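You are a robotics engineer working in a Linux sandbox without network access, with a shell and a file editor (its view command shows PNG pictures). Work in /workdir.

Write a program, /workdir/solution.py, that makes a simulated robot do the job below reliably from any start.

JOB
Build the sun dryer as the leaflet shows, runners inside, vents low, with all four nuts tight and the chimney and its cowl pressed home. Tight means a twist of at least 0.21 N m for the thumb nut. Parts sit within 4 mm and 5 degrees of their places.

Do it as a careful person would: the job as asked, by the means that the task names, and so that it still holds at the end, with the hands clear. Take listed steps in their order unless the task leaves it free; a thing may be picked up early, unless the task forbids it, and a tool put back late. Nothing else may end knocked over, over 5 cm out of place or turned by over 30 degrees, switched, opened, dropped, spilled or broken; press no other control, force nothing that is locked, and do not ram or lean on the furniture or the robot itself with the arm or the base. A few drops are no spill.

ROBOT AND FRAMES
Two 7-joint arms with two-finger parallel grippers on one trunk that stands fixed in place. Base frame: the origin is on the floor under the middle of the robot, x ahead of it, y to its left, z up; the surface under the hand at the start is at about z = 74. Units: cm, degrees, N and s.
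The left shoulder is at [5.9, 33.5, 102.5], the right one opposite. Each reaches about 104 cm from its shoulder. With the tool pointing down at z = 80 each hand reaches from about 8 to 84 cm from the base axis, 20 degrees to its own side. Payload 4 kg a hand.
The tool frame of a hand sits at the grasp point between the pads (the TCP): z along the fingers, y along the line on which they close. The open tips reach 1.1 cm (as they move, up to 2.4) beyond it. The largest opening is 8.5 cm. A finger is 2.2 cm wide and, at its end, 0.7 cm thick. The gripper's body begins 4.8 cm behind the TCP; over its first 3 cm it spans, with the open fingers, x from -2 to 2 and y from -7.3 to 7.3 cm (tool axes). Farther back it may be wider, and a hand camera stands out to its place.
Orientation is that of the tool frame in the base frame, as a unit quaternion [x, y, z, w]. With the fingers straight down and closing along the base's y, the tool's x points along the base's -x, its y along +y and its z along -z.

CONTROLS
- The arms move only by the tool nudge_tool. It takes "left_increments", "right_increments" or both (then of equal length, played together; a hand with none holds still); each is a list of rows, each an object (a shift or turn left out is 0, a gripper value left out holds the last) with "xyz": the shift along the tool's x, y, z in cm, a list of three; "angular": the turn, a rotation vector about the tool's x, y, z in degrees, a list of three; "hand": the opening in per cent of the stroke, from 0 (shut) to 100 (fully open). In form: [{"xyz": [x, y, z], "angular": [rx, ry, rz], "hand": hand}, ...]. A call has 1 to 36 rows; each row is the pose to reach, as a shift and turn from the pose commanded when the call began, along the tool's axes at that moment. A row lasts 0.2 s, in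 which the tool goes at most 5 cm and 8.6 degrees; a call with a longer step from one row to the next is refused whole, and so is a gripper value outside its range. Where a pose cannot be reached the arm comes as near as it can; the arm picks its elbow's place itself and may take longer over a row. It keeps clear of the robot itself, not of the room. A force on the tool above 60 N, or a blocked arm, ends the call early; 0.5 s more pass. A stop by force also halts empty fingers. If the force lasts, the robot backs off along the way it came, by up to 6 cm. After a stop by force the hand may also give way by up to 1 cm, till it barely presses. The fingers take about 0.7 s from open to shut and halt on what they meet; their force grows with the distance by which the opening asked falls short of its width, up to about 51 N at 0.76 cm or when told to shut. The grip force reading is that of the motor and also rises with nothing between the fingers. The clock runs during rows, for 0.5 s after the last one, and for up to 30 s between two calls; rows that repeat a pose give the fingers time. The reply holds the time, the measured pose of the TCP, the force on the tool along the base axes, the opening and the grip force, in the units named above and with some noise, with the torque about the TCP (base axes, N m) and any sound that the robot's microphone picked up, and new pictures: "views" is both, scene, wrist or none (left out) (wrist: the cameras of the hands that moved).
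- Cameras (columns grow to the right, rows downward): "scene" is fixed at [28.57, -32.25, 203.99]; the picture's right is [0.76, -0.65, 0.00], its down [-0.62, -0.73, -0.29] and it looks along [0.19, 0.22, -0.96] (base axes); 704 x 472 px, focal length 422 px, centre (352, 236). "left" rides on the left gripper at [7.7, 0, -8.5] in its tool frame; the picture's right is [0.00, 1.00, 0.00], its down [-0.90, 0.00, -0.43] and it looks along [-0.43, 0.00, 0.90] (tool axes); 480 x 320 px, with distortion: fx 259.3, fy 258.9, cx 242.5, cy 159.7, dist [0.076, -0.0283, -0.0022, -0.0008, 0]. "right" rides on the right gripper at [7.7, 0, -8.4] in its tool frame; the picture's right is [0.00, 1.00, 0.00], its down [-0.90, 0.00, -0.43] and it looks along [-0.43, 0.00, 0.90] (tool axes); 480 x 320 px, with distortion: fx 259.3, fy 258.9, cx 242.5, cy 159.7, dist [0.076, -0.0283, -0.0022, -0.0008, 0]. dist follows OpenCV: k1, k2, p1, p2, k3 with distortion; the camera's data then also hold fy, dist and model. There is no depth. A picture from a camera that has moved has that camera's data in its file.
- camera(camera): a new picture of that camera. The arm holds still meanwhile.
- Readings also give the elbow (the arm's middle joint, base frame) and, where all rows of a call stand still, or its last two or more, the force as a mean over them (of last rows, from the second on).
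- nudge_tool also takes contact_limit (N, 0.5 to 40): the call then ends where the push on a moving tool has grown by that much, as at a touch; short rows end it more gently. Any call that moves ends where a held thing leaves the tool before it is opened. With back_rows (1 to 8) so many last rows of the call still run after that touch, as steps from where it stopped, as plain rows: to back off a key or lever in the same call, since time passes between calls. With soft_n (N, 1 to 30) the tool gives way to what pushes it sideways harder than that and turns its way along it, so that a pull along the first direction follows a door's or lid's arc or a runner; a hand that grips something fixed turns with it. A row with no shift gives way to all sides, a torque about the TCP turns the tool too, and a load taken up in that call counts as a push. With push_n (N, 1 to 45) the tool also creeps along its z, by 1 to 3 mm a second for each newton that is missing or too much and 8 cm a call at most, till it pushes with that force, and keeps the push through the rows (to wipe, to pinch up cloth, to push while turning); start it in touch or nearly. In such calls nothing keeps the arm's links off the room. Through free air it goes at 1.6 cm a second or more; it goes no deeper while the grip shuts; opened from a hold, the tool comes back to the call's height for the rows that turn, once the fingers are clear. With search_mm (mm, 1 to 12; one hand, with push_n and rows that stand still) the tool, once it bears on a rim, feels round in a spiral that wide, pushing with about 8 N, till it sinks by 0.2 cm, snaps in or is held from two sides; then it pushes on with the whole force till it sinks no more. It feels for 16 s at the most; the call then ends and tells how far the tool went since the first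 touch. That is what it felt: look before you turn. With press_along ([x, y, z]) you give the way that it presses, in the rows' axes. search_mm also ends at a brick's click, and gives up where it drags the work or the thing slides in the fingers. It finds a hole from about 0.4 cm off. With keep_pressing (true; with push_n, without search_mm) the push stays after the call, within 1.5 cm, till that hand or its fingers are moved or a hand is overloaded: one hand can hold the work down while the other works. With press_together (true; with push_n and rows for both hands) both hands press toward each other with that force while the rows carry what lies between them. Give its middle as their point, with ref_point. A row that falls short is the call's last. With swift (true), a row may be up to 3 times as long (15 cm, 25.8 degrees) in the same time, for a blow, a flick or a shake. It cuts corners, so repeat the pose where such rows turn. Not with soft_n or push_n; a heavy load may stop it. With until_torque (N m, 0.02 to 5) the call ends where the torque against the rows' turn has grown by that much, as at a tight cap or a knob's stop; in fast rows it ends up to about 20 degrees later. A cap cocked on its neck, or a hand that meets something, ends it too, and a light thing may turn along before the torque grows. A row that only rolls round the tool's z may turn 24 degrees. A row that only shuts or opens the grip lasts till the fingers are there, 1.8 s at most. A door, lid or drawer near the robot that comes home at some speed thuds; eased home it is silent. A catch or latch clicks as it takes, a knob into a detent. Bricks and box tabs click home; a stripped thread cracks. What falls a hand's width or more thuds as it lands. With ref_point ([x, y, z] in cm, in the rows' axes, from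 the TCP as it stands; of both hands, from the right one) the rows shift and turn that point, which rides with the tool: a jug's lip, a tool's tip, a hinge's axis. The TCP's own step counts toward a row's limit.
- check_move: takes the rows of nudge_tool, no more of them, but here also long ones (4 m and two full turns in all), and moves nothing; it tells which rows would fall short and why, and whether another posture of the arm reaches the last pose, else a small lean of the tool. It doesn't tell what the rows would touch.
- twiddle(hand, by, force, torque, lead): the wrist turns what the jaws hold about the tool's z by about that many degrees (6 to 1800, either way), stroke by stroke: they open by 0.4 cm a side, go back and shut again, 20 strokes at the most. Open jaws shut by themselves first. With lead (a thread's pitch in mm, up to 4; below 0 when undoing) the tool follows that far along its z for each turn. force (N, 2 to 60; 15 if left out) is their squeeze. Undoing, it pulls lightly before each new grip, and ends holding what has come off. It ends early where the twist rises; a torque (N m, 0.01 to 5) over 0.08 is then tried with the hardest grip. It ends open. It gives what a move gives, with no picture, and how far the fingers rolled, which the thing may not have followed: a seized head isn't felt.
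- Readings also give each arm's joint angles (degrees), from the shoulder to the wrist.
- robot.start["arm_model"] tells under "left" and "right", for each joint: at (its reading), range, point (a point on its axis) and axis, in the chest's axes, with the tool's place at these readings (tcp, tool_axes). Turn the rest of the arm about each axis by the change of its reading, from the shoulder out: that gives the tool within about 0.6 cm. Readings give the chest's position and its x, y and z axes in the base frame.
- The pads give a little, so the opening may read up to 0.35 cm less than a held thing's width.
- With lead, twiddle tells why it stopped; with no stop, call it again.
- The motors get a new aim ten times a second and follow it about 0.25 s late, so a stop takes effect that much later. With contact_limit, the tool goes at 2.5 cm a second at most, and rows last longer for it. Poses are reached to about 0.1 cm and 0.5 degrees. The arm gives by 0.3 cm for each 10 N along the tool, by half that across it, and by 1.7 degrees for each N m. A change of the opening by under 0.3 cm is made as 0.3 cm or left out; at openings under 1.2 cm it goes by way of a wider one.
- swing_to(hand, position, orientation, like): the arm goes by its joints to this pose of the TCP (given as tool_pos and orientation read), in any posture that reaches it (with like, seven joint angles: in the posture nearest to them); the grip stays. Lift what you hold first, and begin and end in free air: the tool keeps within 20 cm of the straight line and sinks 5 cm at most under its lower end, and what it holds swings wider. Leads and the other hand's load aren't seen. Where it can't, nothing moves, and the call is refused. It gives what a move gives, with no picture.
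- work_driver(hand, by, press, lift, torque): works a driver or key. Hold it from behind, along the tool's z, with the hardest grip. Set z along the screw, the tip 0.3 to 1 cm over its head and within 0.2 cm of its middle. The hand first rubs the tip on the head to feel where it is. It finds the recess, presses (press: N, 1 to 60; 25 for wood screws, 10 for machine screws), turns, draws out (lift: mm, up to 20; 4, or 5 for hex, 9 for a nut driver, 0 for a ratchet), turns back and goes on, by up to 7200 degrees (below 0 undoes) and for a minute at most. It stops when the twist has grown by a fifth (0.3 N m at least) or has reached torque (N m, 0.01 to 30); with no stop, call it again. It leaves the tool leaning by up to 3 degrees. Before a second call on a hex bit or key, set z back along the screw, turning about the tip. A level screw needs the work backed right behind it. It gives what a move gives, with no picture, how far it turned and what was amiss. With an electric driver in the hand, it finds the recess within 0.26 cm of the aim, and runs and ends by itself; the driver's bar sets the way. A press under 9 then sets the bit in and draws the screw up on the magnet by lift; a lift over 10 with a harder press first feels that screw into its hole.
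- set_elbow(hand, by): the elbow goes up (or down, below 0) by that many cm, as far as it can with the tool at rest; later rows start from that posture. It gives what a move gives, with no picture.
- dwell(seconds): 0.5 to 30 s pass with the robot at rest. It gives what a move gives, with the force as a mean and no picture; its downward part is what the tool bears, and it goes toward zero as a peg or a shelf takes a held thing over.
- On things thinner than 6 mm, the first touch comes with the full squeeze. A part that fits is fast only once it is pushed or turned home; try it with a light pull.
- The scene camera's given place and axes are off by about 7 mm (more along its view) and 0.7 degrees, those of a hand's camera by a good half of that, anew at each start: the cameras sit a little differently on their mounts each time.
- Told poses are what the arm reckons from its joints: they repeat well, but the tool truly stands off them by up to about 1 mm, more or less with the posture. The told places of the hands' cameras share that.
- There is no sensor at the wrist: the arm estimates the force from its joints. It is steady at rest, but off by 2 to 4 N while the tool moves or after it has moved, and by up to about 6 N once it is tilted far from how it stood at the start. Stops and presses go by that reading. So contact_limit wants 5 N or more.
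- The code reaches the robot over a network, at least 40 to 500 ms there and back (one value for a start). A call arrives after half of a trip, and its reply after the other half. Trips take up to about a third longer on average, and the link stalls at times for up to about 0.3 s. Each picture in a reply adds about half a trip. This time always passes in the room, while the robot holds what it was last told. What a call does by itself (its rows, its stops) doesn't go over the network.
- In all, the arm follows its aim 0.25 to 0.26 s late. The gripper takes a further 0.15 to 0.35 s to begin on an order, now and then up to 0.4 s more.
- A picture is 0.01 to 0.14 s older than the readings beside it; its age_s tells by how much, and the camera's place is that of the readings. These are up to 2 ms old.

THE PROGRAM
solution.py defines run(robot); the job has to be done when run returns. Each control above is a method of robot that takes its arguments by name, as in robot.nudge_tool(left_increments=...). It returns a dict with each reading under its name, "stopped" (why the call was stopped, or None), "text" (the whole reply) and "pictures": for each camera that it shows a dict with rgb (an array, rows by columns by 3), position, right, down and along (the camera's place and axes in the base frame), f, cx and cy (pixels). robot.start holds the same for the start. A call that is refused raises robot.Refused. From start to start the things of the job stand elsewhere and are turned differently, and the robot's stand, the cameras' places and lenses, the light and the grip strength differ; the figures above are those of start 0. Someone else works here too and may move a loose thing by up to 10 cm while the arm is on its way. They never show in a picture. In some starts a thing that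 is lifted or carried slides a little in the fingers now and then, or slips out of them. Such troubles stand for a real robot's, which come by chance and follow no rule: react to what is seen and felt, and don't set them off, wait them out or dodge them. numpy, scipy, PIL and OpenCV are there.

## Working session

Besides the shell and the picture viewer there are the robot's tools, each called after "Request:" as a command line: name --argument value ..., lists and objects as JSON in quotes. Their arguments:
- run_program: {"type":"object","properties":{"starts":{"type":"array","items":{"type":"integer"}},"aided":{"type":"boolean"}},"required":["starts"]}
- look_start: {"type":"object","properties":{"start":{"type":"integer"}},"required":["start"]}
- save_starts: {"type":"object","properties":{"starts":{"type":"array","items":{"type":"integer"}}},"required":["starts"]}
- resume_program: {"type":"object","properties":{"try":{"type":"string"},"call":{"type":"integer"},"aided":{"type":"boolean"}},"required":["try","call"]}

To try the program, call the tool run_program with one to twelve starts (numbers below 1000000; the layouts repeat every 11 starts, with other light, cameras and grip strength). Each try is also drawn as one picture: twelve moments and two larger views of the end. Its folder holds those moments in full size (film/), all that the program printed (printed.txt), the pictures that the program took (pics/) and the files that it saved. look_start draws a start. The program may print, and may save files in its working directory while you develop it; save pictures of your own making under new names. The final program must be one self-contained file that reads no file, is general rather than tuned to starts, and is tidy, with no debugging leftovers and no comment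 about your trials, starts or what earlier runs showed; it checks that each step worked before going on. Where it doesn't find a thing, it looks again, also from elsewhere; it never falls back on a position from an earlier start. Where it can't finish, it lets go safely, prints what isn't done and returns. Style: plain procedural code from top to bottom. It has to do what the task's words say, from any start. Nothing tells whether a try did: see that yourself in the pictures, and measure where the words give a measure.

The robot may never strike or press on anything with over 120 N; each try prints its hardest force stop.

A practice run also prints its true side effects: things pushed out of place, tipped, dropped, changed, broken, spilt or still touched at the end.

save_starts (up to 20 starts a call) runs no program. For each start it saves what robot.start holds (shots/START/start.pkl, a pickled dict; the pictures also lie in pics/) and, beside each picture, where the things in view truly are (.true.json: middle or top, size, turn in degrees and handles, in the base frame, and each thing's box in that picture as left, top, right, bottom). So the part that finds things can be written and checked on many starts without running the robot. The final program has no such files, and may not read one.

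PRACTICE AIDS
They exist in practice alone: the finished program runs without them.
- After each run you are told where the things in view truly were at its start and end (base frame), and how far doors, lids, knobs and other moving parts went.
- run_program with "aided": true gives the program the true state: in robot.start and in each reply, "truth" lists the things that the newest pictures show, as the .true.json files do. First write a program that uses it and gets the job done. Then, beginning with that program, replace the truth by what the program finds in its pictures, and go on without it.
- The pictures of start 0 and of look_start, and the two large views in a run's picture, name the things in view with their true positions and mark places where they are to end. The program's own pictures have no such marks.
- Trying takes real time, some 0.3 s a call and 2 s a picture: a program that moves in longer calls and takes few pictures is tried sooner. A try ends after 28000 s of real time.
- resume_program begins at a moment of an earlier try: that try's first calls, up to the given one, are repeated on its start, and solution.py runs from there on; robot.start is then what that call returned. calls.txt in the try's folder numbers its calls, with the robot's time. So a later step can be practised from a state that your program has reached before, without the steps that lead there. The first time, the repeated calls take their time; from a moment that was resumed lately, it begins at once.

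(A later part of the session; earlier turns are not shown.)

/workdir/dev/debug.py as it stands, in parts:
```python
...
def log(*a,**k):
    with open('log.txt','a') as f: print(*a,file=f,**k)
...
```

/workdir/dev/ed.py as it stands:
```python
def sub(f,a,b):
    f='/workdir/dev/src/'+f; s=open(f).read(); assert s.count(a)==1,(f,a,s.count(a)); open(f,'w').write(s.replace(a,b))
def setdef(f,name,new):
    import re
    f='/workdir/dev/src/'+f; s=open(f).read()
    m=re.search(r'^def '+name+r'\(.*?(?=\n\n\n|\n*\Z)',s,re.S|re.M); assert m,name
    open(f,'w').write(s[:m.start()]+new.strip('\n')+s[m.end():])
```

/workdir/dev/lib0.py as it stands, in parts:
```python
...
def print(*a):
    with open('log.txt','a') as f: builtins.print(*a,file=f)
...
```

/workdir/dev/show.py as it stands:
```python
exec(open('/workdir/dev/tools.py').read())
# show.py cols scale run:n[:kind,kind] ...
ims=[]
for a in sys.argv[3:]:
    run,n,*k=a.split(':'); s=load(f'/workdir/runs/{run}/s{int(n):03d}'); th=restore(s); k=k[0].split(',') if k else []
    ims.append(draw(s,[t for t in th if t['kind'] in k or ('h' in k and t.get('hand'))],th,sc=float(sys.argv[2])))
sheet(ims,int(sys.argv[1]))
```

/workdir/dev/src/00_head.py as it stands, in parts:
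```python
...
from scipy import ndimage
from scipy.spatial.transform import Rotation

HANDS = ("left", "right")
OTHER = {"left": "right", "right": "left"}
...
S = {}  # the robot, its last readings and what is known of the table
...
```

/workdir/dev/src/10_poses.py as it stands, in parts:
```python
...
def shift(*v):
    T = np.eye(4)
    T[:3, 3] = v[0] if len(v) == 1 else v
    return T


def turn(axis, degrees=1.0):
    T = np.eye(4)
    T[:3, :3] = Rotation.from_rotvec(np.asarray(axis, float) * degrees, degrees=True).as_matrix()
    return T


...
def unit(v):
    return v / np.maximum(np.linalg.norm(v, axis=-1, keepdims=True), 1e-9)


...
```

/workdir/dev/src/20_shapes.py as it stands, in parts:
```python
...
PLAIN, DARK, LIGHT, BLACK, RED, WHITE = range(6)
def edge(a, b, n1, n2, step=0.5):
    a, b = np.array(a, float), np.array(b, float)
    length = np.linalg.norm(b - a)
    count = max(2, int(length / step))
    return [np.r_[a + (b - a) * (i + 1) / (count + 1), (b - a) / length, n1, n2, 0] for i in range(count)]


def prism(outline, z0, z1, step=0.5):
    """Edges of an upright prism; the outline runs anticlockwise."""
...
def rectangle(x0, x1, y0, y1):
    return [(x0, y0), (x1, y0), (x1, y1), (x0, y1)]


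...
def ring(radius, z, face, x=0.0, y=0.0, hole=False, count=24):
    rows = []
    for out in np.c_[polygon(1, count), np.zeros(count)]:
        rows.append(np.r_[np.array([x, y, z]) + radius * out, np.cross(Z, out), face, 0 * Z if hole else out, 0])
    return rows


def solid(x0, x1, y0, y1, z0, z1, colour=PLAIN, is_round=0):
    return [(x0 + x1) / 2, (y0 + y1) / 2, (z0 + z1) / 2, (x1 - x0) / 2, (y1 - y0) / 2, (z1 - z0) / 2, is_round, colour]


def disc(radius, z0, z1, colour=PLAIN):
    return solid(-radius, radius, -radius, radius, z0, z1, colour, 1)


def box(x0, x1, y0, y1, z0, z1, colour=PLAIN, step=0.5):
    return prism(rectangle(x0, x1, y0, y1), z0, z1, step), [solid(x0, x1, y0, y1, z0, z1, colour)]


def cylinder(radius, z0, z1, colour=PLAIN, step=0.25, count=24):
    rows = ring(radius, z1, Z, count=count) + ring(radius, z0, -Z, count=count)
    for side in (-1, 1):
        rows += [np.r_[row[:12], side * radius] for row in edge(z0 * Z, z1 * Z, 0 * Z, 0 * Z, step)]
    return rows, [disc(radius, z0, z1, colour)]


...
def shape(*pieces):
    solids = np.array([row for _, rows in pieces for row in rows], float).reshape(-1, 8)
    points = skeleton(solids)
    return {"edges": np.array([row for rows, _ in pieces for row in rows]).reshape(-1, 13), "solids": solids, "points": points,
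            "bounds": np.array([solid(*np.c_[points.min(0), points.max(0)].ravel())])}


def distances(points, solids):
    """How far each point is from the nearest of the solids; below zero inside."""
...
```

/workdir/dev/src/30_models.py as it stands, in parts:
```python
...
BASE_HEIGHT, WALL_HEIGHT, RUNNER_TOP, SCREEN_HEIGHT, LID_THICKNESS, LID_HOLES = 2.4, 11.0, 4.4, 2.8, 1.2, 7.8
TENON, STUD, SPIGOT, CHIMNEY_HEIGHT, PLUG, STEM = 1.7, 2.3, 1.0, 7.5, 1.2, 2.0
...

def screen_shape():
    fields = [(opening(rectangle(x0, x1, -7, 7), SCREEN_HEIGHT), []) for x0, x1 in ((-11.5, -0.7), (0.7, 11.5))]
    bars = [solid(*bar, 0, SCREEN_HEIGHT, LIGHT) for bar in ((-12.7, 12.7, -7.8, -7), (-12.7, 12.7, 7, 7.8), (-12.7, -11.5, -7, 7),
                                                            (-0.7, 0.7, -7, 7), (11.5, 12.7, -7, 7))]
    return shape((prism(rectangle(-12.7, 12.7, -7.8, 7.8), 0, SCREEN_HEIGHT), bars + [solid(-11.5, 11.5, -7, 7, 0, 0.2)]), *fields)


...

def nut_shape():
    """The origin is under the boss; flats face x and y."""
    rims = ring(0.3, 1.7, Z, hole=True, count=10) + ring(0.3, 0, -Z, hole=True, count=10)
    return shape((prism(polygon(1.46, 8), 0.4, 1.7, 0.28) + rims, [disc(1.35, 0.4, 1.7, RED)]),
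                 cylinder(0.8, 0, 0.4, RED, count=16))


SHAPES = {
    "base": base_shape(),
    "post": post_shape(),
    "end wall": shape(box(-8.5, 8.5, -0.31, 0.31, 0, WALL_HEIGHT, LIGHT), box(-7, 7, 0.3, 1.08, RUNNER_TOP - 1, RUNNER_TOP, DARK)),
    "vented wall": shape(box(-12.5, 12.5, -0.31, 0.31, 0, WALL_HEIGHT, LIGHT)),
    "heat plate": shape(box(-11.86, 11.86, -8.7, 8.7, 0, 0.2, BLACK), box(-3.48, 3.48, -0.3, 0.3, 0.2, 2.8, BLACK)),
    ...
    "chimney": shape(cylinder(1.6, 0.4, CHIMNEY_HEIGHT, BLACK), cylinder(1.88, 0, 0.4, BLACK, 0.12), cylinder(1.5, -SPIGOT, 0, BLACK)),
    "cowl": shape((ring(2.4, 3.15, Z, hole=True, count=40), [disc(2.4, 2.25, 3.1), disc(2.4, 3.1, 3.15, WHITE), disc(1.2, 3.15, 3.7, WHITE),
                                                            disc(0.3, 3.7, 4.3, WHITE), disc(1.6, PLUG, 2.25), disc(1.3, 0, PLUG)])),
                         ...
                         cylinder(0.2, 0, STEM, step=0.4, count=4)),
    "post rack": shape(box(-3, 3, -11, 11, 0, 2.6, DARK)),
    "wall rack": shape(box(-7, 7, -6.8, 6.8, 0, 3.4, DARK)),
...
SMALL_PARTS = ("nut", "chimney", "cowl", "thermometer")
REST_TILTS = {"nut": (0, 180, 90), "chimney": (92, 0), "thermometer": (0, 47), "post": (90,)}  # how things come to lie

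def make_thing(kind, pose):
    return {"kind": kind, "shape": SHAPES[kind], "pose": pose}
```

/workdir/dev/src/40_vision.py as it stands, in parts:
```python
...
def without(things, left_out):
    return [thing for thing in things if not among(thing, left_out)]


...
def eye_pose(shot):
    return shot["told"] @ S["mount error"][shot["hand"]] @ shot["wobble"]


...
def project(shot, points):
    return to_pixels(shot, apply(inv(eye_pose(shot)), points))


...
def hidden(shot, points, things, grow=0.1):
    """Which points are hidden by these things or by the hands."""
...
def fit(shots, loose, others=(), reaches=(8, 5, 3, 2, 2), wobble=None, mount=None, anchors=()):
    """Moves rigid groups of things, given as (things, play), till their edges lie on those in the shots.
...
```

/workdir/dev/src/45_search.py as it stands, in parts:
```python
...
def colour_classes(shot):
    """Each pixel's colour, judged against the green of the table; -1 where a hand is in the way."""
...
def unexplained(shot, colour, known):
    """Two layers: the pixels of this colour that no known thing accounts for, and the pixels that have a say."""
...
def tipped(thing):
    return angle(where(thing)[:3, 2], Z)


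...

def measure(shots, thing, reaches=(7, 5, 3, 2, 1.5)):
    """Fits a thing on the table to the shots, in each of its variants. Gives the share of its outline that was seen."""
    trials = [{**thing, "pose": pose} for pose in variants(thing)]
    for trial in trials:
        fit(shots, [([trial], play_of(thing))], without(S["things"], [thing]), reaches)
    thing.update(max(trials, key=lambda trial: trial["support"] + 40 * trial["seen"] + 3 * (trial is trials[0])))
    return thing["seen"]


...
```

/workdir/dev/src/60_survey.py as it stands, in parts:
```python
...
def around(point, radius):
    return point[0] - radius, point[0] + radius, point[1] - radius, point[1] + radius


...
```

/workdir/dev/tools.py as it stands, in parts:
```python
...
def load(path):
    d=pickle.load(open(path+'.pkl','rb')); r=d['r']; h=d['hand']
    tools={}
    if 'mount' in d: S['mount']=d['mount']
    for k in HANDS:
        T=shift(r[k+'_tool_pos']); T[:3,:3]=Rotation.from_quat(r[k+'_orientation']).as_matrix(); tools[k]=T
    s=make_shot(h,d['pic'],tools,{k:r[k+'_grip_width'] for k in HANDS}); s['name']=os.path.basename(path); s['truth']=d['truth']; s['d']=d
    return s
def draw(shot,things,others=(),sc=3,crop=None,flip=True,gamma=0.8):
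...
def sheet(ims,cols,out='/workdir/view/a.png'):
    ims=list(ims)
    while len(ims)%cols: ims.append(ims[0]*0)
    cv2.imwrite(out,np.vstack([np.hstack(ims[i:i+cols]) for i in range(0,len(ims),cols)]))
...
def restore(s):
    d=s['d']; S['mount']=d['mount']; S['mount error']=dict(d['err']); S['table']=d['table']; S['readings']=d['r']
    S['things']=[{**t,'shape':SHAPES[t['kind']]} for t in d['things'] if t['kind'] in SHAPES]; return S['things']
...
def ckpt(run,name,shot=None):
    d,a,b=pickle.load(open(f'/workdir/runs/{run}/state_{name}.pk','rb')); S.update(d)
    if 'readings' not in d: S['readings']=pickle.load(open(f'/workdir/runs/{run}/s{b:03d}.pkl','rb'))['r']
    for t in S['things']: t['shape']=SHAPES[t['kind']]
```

View /workdir/view/a.png

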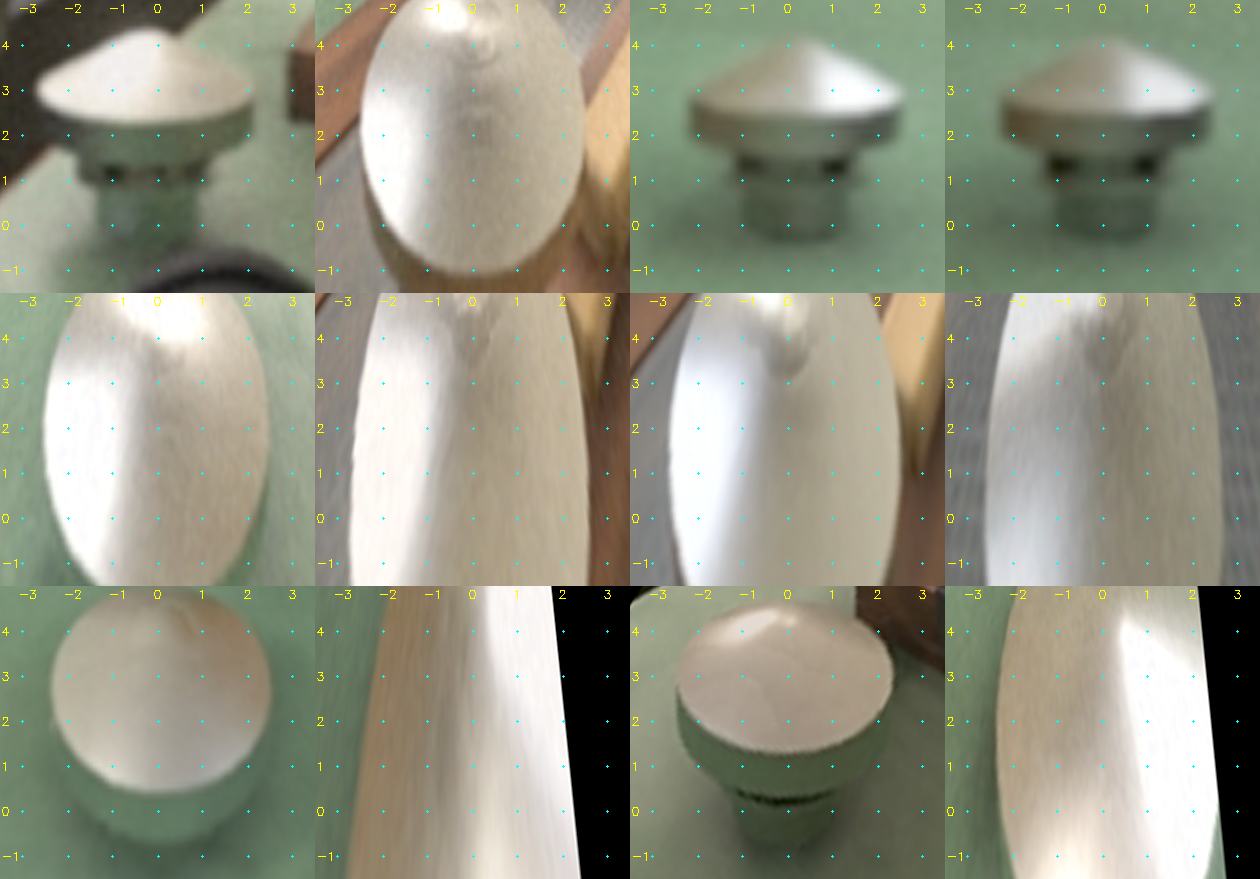

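```bash
cd /workdir; cp -r dev/src dev/src_bak1; cat dev/src/00_head.py; python3 - <<'E'
exec(open('/workdir/dev/ed.py').read())
sub('30_models.py','''def screen_shape():''','''def vented_wall_shape():
    """The origin is under the middle, as with an end wall; the vent is low."""
    half, vent = 0.31, rectangle(-8, 8, 1.5, 3.5)
    rims = [row for y in (-half, half) for a, b in zip(vent, np.roll(vent, -1, 0))
            for row in edge((a[0], y, a[1]), (b[0], y, b[1]), np.sign(y) * Y, 0 * Z)]
    boards = [solid(x0, x1, -half, half, z0, z1, LIGHT) for x0, x1, z0, z1 in ((-12.5, 12.5, 3.5, WALL_HEIGHT), (-12.5, 12.5, 0, 1.5),
                                                                               (-12.5, -8, 1.5, 3.5), (8, 12.5, 1.5, 3.5))]
    return shape((prism(rectangle(-12.5, 12.5, -half, half), 0, WALL_HEIGHT) + rims, boards))


def screen_shape():''')
sub('30_models.py','''shape(box(-12.5, 12.5, -0.31, 0.31, 0, WALL_HEIGHT, LIGHT)),''','vented_wall_shape(),')
sub('30_models.py','''def nut_shape():''','''def cowl_shape():
    """The sides mirror the table, so only the rims of the faces are to be seen."""
    rims = ring(2.4, 3.15, Z, hole=True, count=40) + ring(2.4, 2.25, -Z, hole=True, count=40) + ring(1.25, 0, -Z, hole=True)
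    return shape((rims, [disc(1.3, 0, PLUG), disc(1.6, PLUG, 2.25), disc(2.4, 2.25, 3.1),
                         disc(2.4, 3.1, 3.15, WHITE), disc(1.2, 3.15, 3.7, WHITE), disc(0.3, 3.7, 4.3, WHITE)]))


def thermometer_shape():
    rims = ring(1.82, 3.45, Z, hole=True, count=40) + ring(2, STEM, -Z, hole=True, count=40)
    return shape((rims, [disc(2, STEM, 3.3), disc(1.82, 3.3, 3.45, WHITE)]), cylinder(0.2, 0, STEM, step=0.4, count=4))


def nut_shape():''')
s=open('dev/src/30_models.py').read()
a=s.index('    "cowl": shape('); b=s.index('    "post rack"')
s=s[:a]+'    "cowl": cowl_shape(),\n    "thermometer": thermometer_shape(),\n'+s[b:]
open('dev/src/30_models.py','w').write(s)
sub('30_models.py','''REST_TILTS = {"nut": (0, 180, 90), "chimney": (92, 0), "thermometer": (0, 47), "post": (90,)}  # how things come to lie''',
'''REST_TILTS = {"nut": (0, 180, 90), "chimney": (92, 0, 180), "cowl": (0, 63, 90, 155), "thermometer": (0, 47, 90, 180)}  # how they may lie''')
E
cat > dev/src/47_strays.py <<'E'
# ---------------------------------------------------------------- things that have fallen or been moved

QUARTER_TURNS = [turn(way) for way in Rotation.create_group("O").as_rotvec(degrees=True)]
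ADRIFT = (1, 1, 1, 8, 8, 8)


def telling_solids(kind):
    """The solids by which a thing is known in a picture, and their main colour."""
    solids = SHAPES[kind]["solids"]
    coloured = solids[solids[:, 7] != PLAIN]
    return solids if kind in SMALL_PARTS else coloured, np.bincount(coloured[:, 7].astype(int), coloured[:, 3:6].prod(1)).argmax()


@functools.cache
def surface(kind, count=200):
    """Points all over a thing, from its middle, and their normals scaled by the area that each stands for."""
    solids, bounds = telling_solids(kind)[0], SHAPES[kind]["bounds"][0]
    cloud = bounds[:3] + (bounds[3:6] + 0.1) * (2 * qmc.Halton(3, scramble=False).random(30000) - 1)
    skin = np.abs(distances(cloud, solids) - 0.05) < 0.05
    points = cloud[skin][:count]
    normals = unit(np.stack([distances(points + 0.01 * axis, solids) - distances(points, solids) for axis in (X, Y, Z)], 1))
    return points - bounds[:3], normals * skin.mean() * (2 * bounds[3:6] + 0.2).prod() / 0.1 / len(points)


def foreground(shot, kind, known):
    """For each pixel how much it speaks for a thing of this kind, or below zero against it."""
    own, counts = np.moveaxis(unexplained(shot, telling_solids(kind)[1], known), 2, 0)
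    eye, rim = eye_pose(shot)[:3, 3], S["table top"][:, 0]
    rays = shot["far"] - eye
    ground = eye + rays * (S["table"] - eye[2]) / np.minimum(rays[..., 2:], -1)
    inward = (np.roll(rim, -1, 0) - rim)[:, ::-1] * [-1, 1]
    on_table = (ground[..., :2] @ inward.T > (rim * inward).sum(1)).all(2)
    strange = on_table & (colour_classes(shot) > PLAIN)
    strange[strange] = ~hidden(shot, ground[strange], known, 0.6)
    return cv2.GaussianBlur((on_table * np.select([own > 0, strange], [1, 0.4], -0.5 * counts)).astype(np.float32), (0, 0), 1)


def in_view(shots, layers, points):
    return [cv2.remap(layer, project(shot, points).astype(np.float32) / 2, None, cv2.INTER_LINEAR) for shot, layer in zip(shots, layers)]


def coverage(shots, layers, kind, middles, turns):
    """How much of the foreground, in square cm, a thing covers at each of these places and orientations."""
    points, normals = (part @ turns.as_matrix().transpose(0, 2, 1) for part in surface(kind))
    points += middles[:, None]
    total = -20 * np.maximum(S["table"] - 0.3 - points[..., 2].min(1), 0)
    for shot, values in zip(shots, in_view(shots, layers, points)):
        sights = eye_pose(shot)[:3, 3] - points
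        facing = np.maximum(np.einsum("npi,npi->np", normals, sights), 0)
        total += (values * facing * 30 ** 2 / np.einsum("npi,npi->np", sights, sights) ** 1.5).sum(1) / len(shots)
    return total


def silhouette_search(shots, layers, kind, area):
    """Climbs from many guesses toward the poses that cover the foreground best. Gives a few middles and orientations."""
    dice = np.random.default_rng(0)
    spots = dice.uniform((*area[::2], S["table"]), (*area[1::2], S["table"] + 17), (400, 400, 3))
    agreement = np.sum(in_view(shots, layers, spots), 0).ravel() + dice.uniform(0, 0.5 * len(shots), 400 * 400)
    middles, turns = spots.reshape(-1, 3)[np.argsort(-agreement)[:120]], Rotation.random(120, random_state=dice)
    size = np.linalg.norm(SHAPES[kind]["bounds"][0, 3:6])
    for scale, keep in zip(np.geomspace(1, 0.05, 30), np.geomspace(120, 4, 30).astype(int)):
        count, brood = len(middles), min(1500 // len(middles), 60)
        steps = dice.normal(size=(count, brood, 6)) * dice.uniform(size=(count, brood, 1)) * scale * (np.arange(brood) > 0)[:, None]
        middles = np.repeat(middles, brood, 0) + (0.5 + 0.3 * size) * steps.reshape(-1, 6)[:, :3]
        turns = Rotation.from_rotvec(0.8 * steps.reshape(-1, 6)[:, 3:]) * turns[np.repeat(np.arange(count), brood)]
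        scores = coverage(shots, layers, kind, middles, turns)
        fittest = np.arange(count) * brood + scores.reshape(count, brood).argmax(1)
        fittest = fittest[np.argsort(-scores[fittest])[:keep]]
        middles, turns = middles[fittest], turns[fittest]
    return middles, turns


def locate_stray(shots, thing, area):
    """Searches the area for a thing that may lie in any way and on anything. Says whether it was found."""
    kind, known = thing["kind"], without(S["things"], [thing])
    layers = [foreground(shot, kind, known) for shot in shots]
    middles, turns = silhouette_search(shots, layers, kind, area)
    if kind in SMALL_PARTS:
        lays = [turn(Z, yaw) @ turn(Y, tilt) for tilt in REST_TILTS[kind] for yaw in range(0, 360, 30 if tilt % 180 else 360)]
    else:
        lays = [turn(turns[0].as_rotvec(degrees=True)) @ quarter for quarter in QUARTER_TURNS]
    cover = coverage(shots, layers, kind, np.tile(middles[0], (len(lays), 1)), Rotation.from_matrix(np.array(lays)[:, :3, :3]))
    trials = [make_thing(kind, shift(middles[0]) @ lays[i] @ shift(-thing["shape"]["bounds"][0, :3]))
              for i in np.flatnonzero(cover > (0.4 if kind in SMALL_PARTS else 0.7) * cover.max())]
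    for trial in trials:
        fit(shots, [([trial], (1, 1, 1, 1, 1, 20) if kind in SMALL_PARTS else ADRIFT)], known, (9, 7, 5, 3, 2, 1.5))
    best = max(trials, key=merit, default={"seen": 0})
    log('stray',kind,len(shots),cover.max().round(1),[('%.2f/%.0f/%.0f'%(t['seen'],t['support'],tipped(t))) for t in sorted(trials,key=merit)[::-1][:5]],best.get('pose',np.eye(4))[:3,3],len(trials))
    if best["seen"] > 0.5:
        thing.update(best, fallen=True)
    return best["seen"] > 0.5


E
python3 - <<'E'
exec(open('/workdir/dev/ed.py').read())
sub('00_head.py','from scipy.spatial.transform import Rotation\n','from scipy.spatial.transform import Rotation\nfrom scipy.stats import qmc\n')
sub('45_search.py','''def measure(shots''','''def merit(thing):
    """How well a thing that has been fitted accounts for the edges in the pictures."""
    return thing["support"] + 40 * thing["seen"]


def measure(shots''')
sub('45_search.py','''trial["support"] + 40 * trial["seen"] + 3''','''merit(trial) + 3''')
E
for r in 021_start17 020_start16 021_start20 021_start21 020_start14; do echo $r; grep -E 'TROUBLE|photo|search_' runs/$r/log.txt | grep -A14 -E 'TROUBLE.*(left the|not where|closed)' | grep -v search_ | sed -E 's/#[0-9]+ photo (.)\w+ /\1/; s/TROUBLE (.{30}).*/<\1>/' | tr '\n' ' ' | cut -c1-600; echo; done
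```

```text
"""Builds the sun dryer with two arms.

Every part is found in the hand cameras' pictures and measured by fitting the edges of its model; it is measured
once more in the hand before it is put in, and checked in its place afterwards.
Poses are 4 x 4 matrices; units are cm, degrees and N.
"""
import functools
import itertools

import cv2
import numpy as np
from scipy import ndimage
from scipy.spatial.transform import Rotation

HANDS = ("left", "right")
OTHER = {"left": "right", "right": "left"}
X, Y, Z = np.eye(3)
S = {}  # the robot, its last readings and what is known of the table


class Trouble(Exception):
    """A step did not go as planned; the caller looks again and retries."""


021_start17
<the right hand did not get the> rs016 rs017 rs018 rs019 ls020 rs021 rs022 rs023 ls024 rs025 rs026 rs027 

020_start16
<the right hand did not get the> rs044 <the fingers closed to 0.0 cm o> rs045 rs046 rs047 rs048 rs049 rs050 rs051 rs052 <the vented wall was not where > ls053 ls054 ls055 ls056 ls057 rs058 rs059 rs060 rs061 rs062 rs063 rs064 

021_start20
<the fingers closed to 0.0 cm o> rs064 rs065 ls066 ls067 rs068 rs069 rs070 rs071 <the screen was not where it ha> rs072 rs073 ls074 ls075 rs076 rs077 rs078 ls079 ls080 rs081 ls082 ls083 ls084 ls085 -- <the left hand did not get ther> ls100 ls101 rs102 ls103 ls104 ls105 ls106 ls107 ls108 ls109 -- <the right hand did not get the> rs113 rs114 rs115 rs116 rs117 <the thermometer was not where > ls118 ls119 ls120 ls121 ls122 ls123 ls124 ls125 ls126 <the thermometer was not where > ls127 ls128 ls129 ls130 ls131 <the thermometer was not where > ls132 ls133 ls134 ls135 ls136 ls137 ls138 ls139 ls140 ls1

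021_start21
<the chimney has left the finge> rs089 rs090 rs091 <the chimney was not where it h> rs092 rs093 ls094 rs095 ls096 ls097 rs098 ls099 rs100 rs101 ls102 rs103 

020_start14
<the fingers closed to 0.0 cm o> ls050 ls051 ls052 <the heat plate was not where i> ls053 ls054 rs055 ls056 ls057 ls058 <the heat plate does not sit ri> rs059 rs060 ls061 rs062 rs063 rs064 <the heat plate does not sit ri> 
```

```bash
cd /workdir; cat > dev/t.py <<'E'
exec(open('/workdir/dev/tools.py').read())
import time
ims=[]
for run,ns,kind,c in(('021_start17',(28,29),'post',(46,-14)),('020_start16',(46,47,48),'vented wall',(78,-19)),('021_start20',(114,115,116),'thermometer',(27,-14)),('021_start21',(89,90,91),'chimney',(41,-44)),
   ('020_start14',(50,51,52),'heat plate',None),('021_start20',(64,65,66),'screen',None),('021_start20',(100,101),'chimney',(60,-12))):
    ckpt(run,'0'); shots=[load(f'/workdir/runs/{run}/s{n:03d}') for n in ns]; th=restore(shots[0])
    c=c or shots[0]['tools'][shots[0]['hand']][:2,3]
    t=min([t for t in th if t['kind']==kind and not t.get('placed')],key=lambda t:np.linalg.norm(t['pose'][:2,3]-c))
    t0=time.time(); ok=locate_stray(shots,t,around(c,18)); print(ok,'%.1fs'%(time.time()-t0))
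    s=shots[-1]; ims.append(draw(s,[t],th,sc=1)); f=foreground(s,kind,without(th,[t])); ims.append(cv2.cvtColor(cv2.resize(((f[::-1,::-1]+0.5)*170).clip(0,255).astype(np.uint8),(480,320)),cv2.COLOR_GRAY2BGR))
sheet(ims,4)
E
python3 dev/t.py
```

```text
stray post 2 4.1 ['0.72/73/92', '0.57/50/91', '0.63/40/90', '0.57/42/90', '0.52/33/81'] [ 46.047 -11.764  77.52 ] 8
True 1.7s
stray vented wall 3 355352.3 ['0.22/-96/47'] [73.643 -7.868 84.225] 1
False 2.3s
stray thermometer 3 2.2 ['0.28/-22/90'] [ 23.989 -11.974  76.562] 1
False 2.1s
stray chimney 3 30.6 ['0.88/219/92', '0.58/48/91', '0.48/9/91', '0.42/-21/92', '0.10/-164/92'] [ 43.48  -54.502  75.863] 5
True 2.1s
stray heat plate 3 252880.8 ['0.17/-61/158'] [59.105 32.321 85.482] 1
False 2.3s
stray screen 3 750293.5 ['0.00/0/153'] [ 50.862 -68.062  97.637] 1
False 2.1s
stray chimney 2 10.4 ['0.86/88/92', '0.68/24/92', '0.56/18/92', '0.34/-28/92', '0.14/-47/92'] [65.687  5.374 76.006] 6
True 1.4s
```

View /workdir/view/a.png

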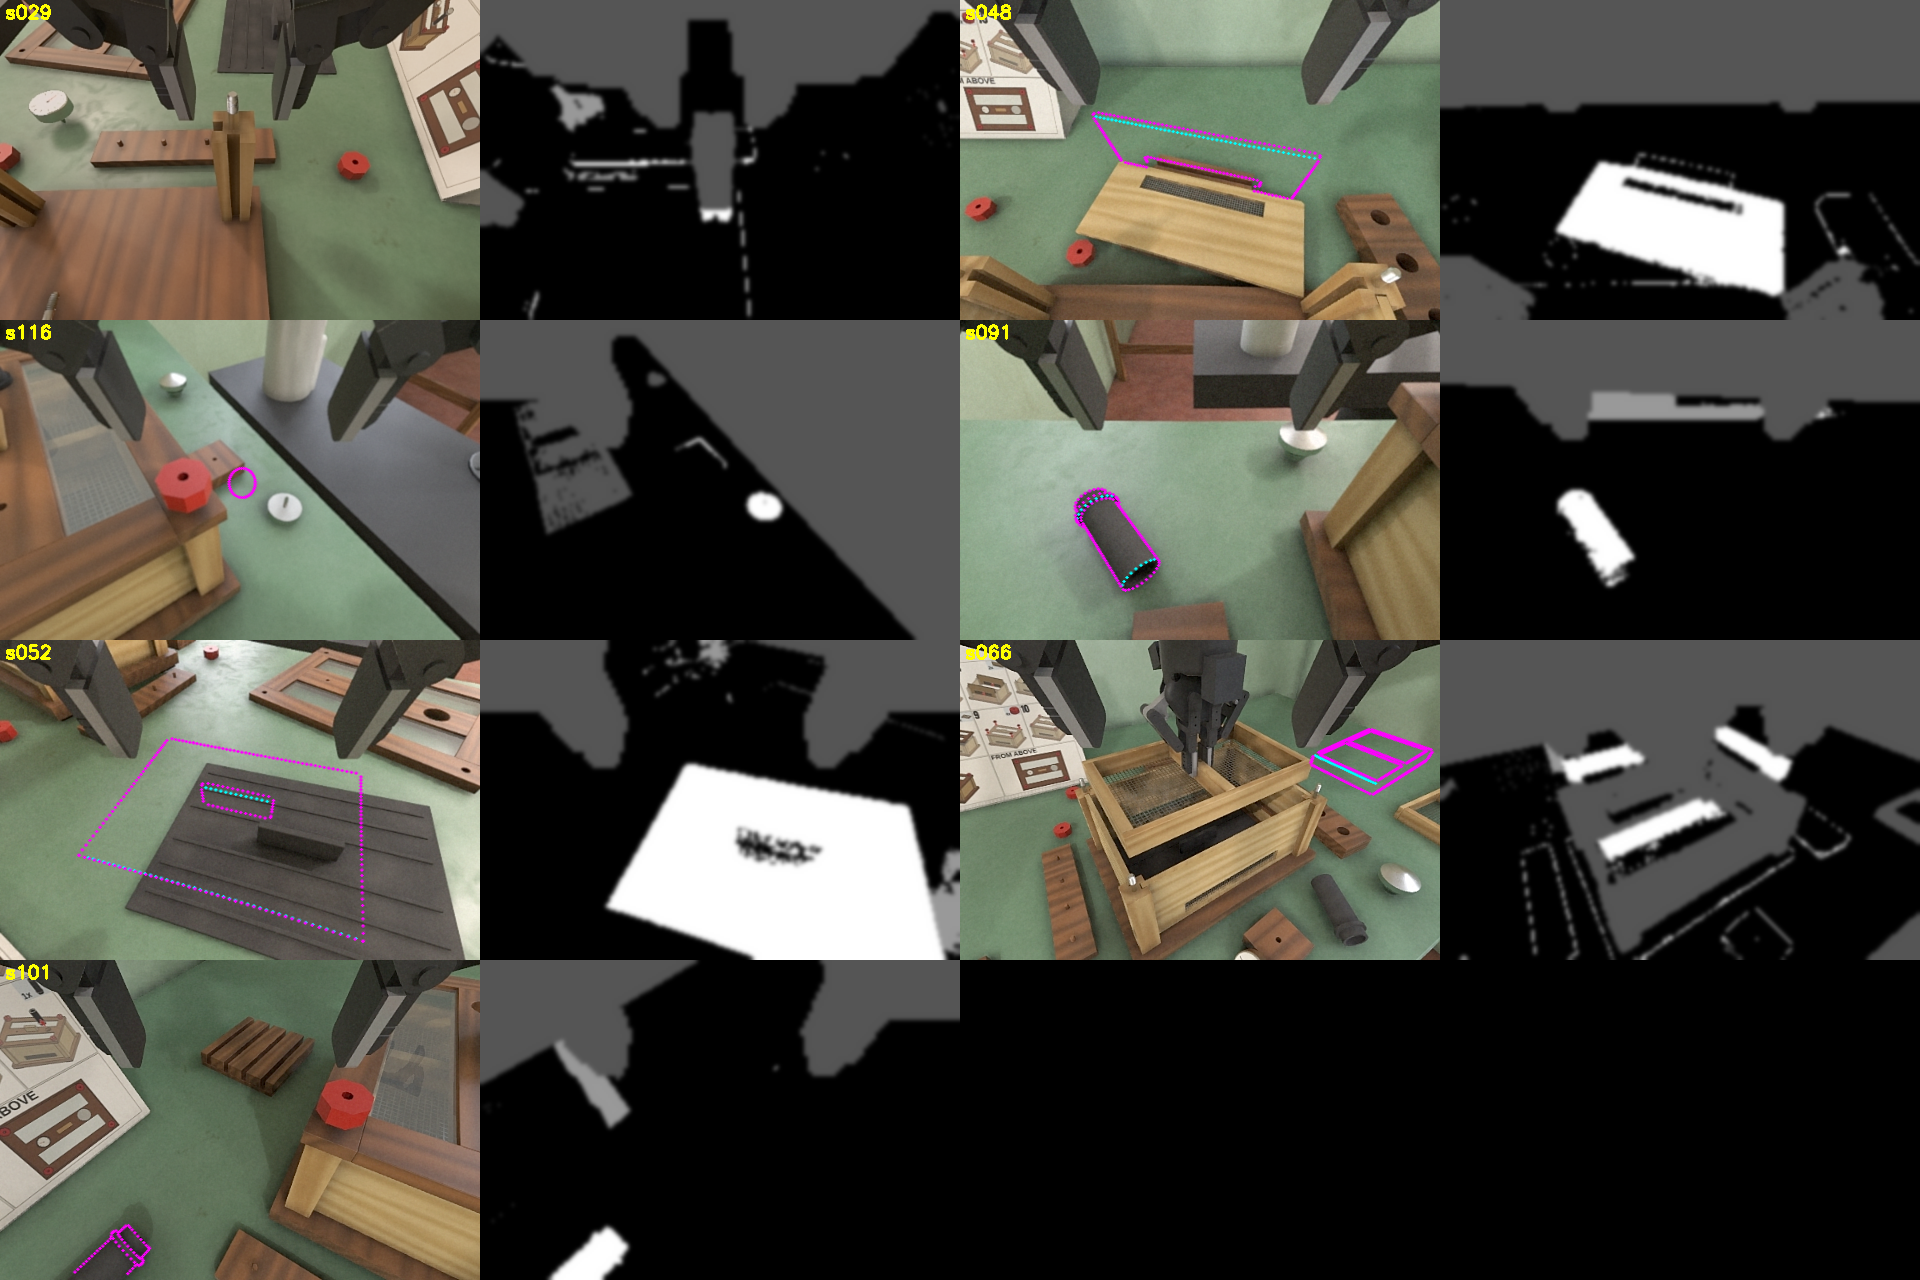

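```bash
cd /workdir; python3 - <<'E'
exec(open('/workdir/dev/ed.py').read())
sub('47_strays.py','''        total += (values * facing * 30 ** 2 / np.einsum("npi,npi->np", sights, sights) ** 1.5).sum(1) / len(shots)''',
'''        total += (values * facing * 30 ** 2 / np.maximum(np.linalg.norm(sights, axis=2), 16) ** 3).sum(1) / len(shots)''')
sub('47_strays.py','''np.flatnonzero(cover > (0.4 if kind in SMALL_PARTS else 0.7) * cover.max())''','''np.flatnonzero((cover > 0.7 * cover.max()) | (kind in SMALL_PARTS))''')
sub('47_strays.py','(9, 7, 5, 3, 2, 1.5)','(13, 9, 7, 5, 3, 2, 1.5)')
E
grep -A12 'TROUBLE the right hand did' runs/021_start17/log.txt | grep photo | head -5;  grep -A22 'TROUBLE the fingers closed' runs/021_start20/log.txt | grep -E 'photo|TROU|pre-'
sed -i "s/(28,29),'post'/(28,29,30),'post'/; s/(64,65,66),'screen'/(68,69,70),'screen'/" dev/t.py; python3 dev/t.py
```

```text
#39 photo right s016
#41 photo right s017
#43 photo right s018
TROUBLE the fingers closed to 0.0 cm on the screen
#219 photo right s064
pre-grasp screen 0.9556213017751479 334.0 [ 0.13 -0.03 -0.    0.07 -0.07  0.07]
#226 photo right s065
#229 photo left s066
#232 photo left s067
stray post 3 4.3 ['0.65/68/96'] [ 45.79  -12.355  78.278] 1
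True 2.0s
stray vented wall 3 254.5 ['0.86/281/90', '0.86/281/90', '0.55/107/91', '0.55/107/91'] [ 79.299 -16.459  76.908] 4
True 2.6s
stray thermometer 3 2.4 ['0.93/149/179', '0.40/6/0', '0.33/-8/47', '0.35/-10/47', '0.33/-14/47'] [23.631 -9.884 77.302] 26
True 3.2s
stray chimney 3 30.4 ['0.88/219/92', '0.88/219/92', '0.59/50/91', '0.56/39/91', '0.19/-115/0'] [ 43.481 -54.503  75.863] 14
True 2.8s
stray heat plate 3 411.7 ['0.68/253/0', '0.68/253/0', '0.28/-112/177', '0.28/-112/177', '0.13/-184/175'] [65.292 35.376 74.025] 5
True 2.8s
stray screen 3 53.6 ['0.72/112/1'] [ 45.153 -19.359  80.877] 1
True 2.2s
stray chimney 2 10.4 ['0.86/88/92', '0.86/88/92', '0.69/25/92', '0.56/18/92', '0.12/-42/92'] [65.686  5.374 76.006] 14
True 1.9s
```

```bash
cd /workdir; grep -E 'TROUBLE|photo|PLAN|pre-|second' runs/021_start17/log.txt | cut -c1-80 | tail -32 | head -24 | tr '\n' ';'; python3 dev/show.py 3 1.2 021_start17:30:post 021_start17:31:post 021_start17:32:post 021_start17:33:post 021_start17:34:post 021_start17:35:post
```

```text
#39 photo right s016;#41 photo right s017;PLAN post right 0.3 slant 0 0;#43 photo right s018;pre-grasp post 0.9254658385093167 157.0 [-0.02  0.    0.    0.07 -0.27 -0.17];#49 photo right s019;#51 photo left s020;#57 photo right s021;PLAN post right 0.5 slant 10 10;#59 photo right s022;pre-grasp post 0.9411764705882353 132.0 [ 0.13 -0.11  0.   -0.2  -0.42 -0.6 ];#65 photo right s023;#67 photo left s024;#73 photo right s025;PLAN post right 1.0 slant 10 10;#75 photo right s026;pre-grasp post 0.9565217391304348 157.0 [ 0.13 -0.06  0.    0.   -0.36  0.76];#82 photo right s027;#84 photo left s028;#90 photo right s029;PLAN post right 7.4 slant 10 80;#92 photo right s030;pre-grasp post 0.9435483870967742 120.0 [   0.     -0.06   10.9     0.02 -179.98;TROUBLE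 the post has to be taken in another way;Traceback (most recent call last):
  File "/workdir/dev/show.py", line 5, in <module>
    run,n,*k=a.split(':'); s=load(f'/workdir/runs/{run}/s{int(n):03d}'); th=restore(s); k=k[0].split(',') if k else []
                             ~~~~^^^^^^^^^^^^^^^^^^^^^^^^^^^^^^^^^^^^^^
  File "<string>", line 11, in load
FileNotFoundError: [Errno 2] No such file or directory: '/workdir/runs/021_start17/s031.pkl'
```

```bash
cd /workdir; python3 dev/show.py 3 1.2 021_start17:16:post 021_start17:17:post 021_start17:30:post; grep -B3 -A3 'left the tool' runs/021_start17/log.txt | cut -c1-150
```

```text
#34 t=85.0 rt=151 fetch/pick_up/grip r nudge n=8 {'contact_limit': 9} p=[43.99, -37.91, 86.61] e=[0.04, -0.03, -0.05, -0.34, 0.34, 0.31] F=[1.0, 1.9, 
#35 t=86.5 rt=152 pick_up/grip/set_opening r nudge n=1  p=[43.98, -37.92, 86.64] e=[-0.01, -0.01, 0.03, 0.46, -0.34, -0.0] F=[0.3, 1.5, -0.1] T=[-0.18
#36 t=87.9 rt=154 fetch/pick_up/lift r nudge n=4  p=[43.94, -37.93, 90.25] e=[-0.02, -0.0, 0.01, 0.0, 0.0, 0.0] F=[-1.6, 0.2, -3.1] T=[0.06, -0.16, 0.
#37 t=90.7 rt=156 advance/install/travel r nudge n=18  p=[44.41, -11.28, 91.09] e=[4.22, -9.11, -0.03, -0.26, 0.13, 0.08] F=[-0.3, 2.6, -1.0] T=[-0.31
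TROUBLE the right hand did not get there (stopped in row 12 (right hand): the held thing left the tool; the commanded pose is now the measured one)
#38 t=92.6 rt=158 search_near/look_at/travel r nudge n=2  p=[47.66, -17.06, 90.18] e=[-0.0, 0.0, -0.06, 0.05, -0.12, -0.09] F=[-1.3, 1.0, -0.6] T=[-0.
#39 photo right s016
#40 t=96.2 rt=161 search_near/look_at/travel r nudge n=13  p=[44.28, -4.8, 95.01] e=[-0.02, -0.0, 0.02, 0.0, 0.04, 0.12] F=[-2.4, 2.2, -2.3] T=[-0.27,
```

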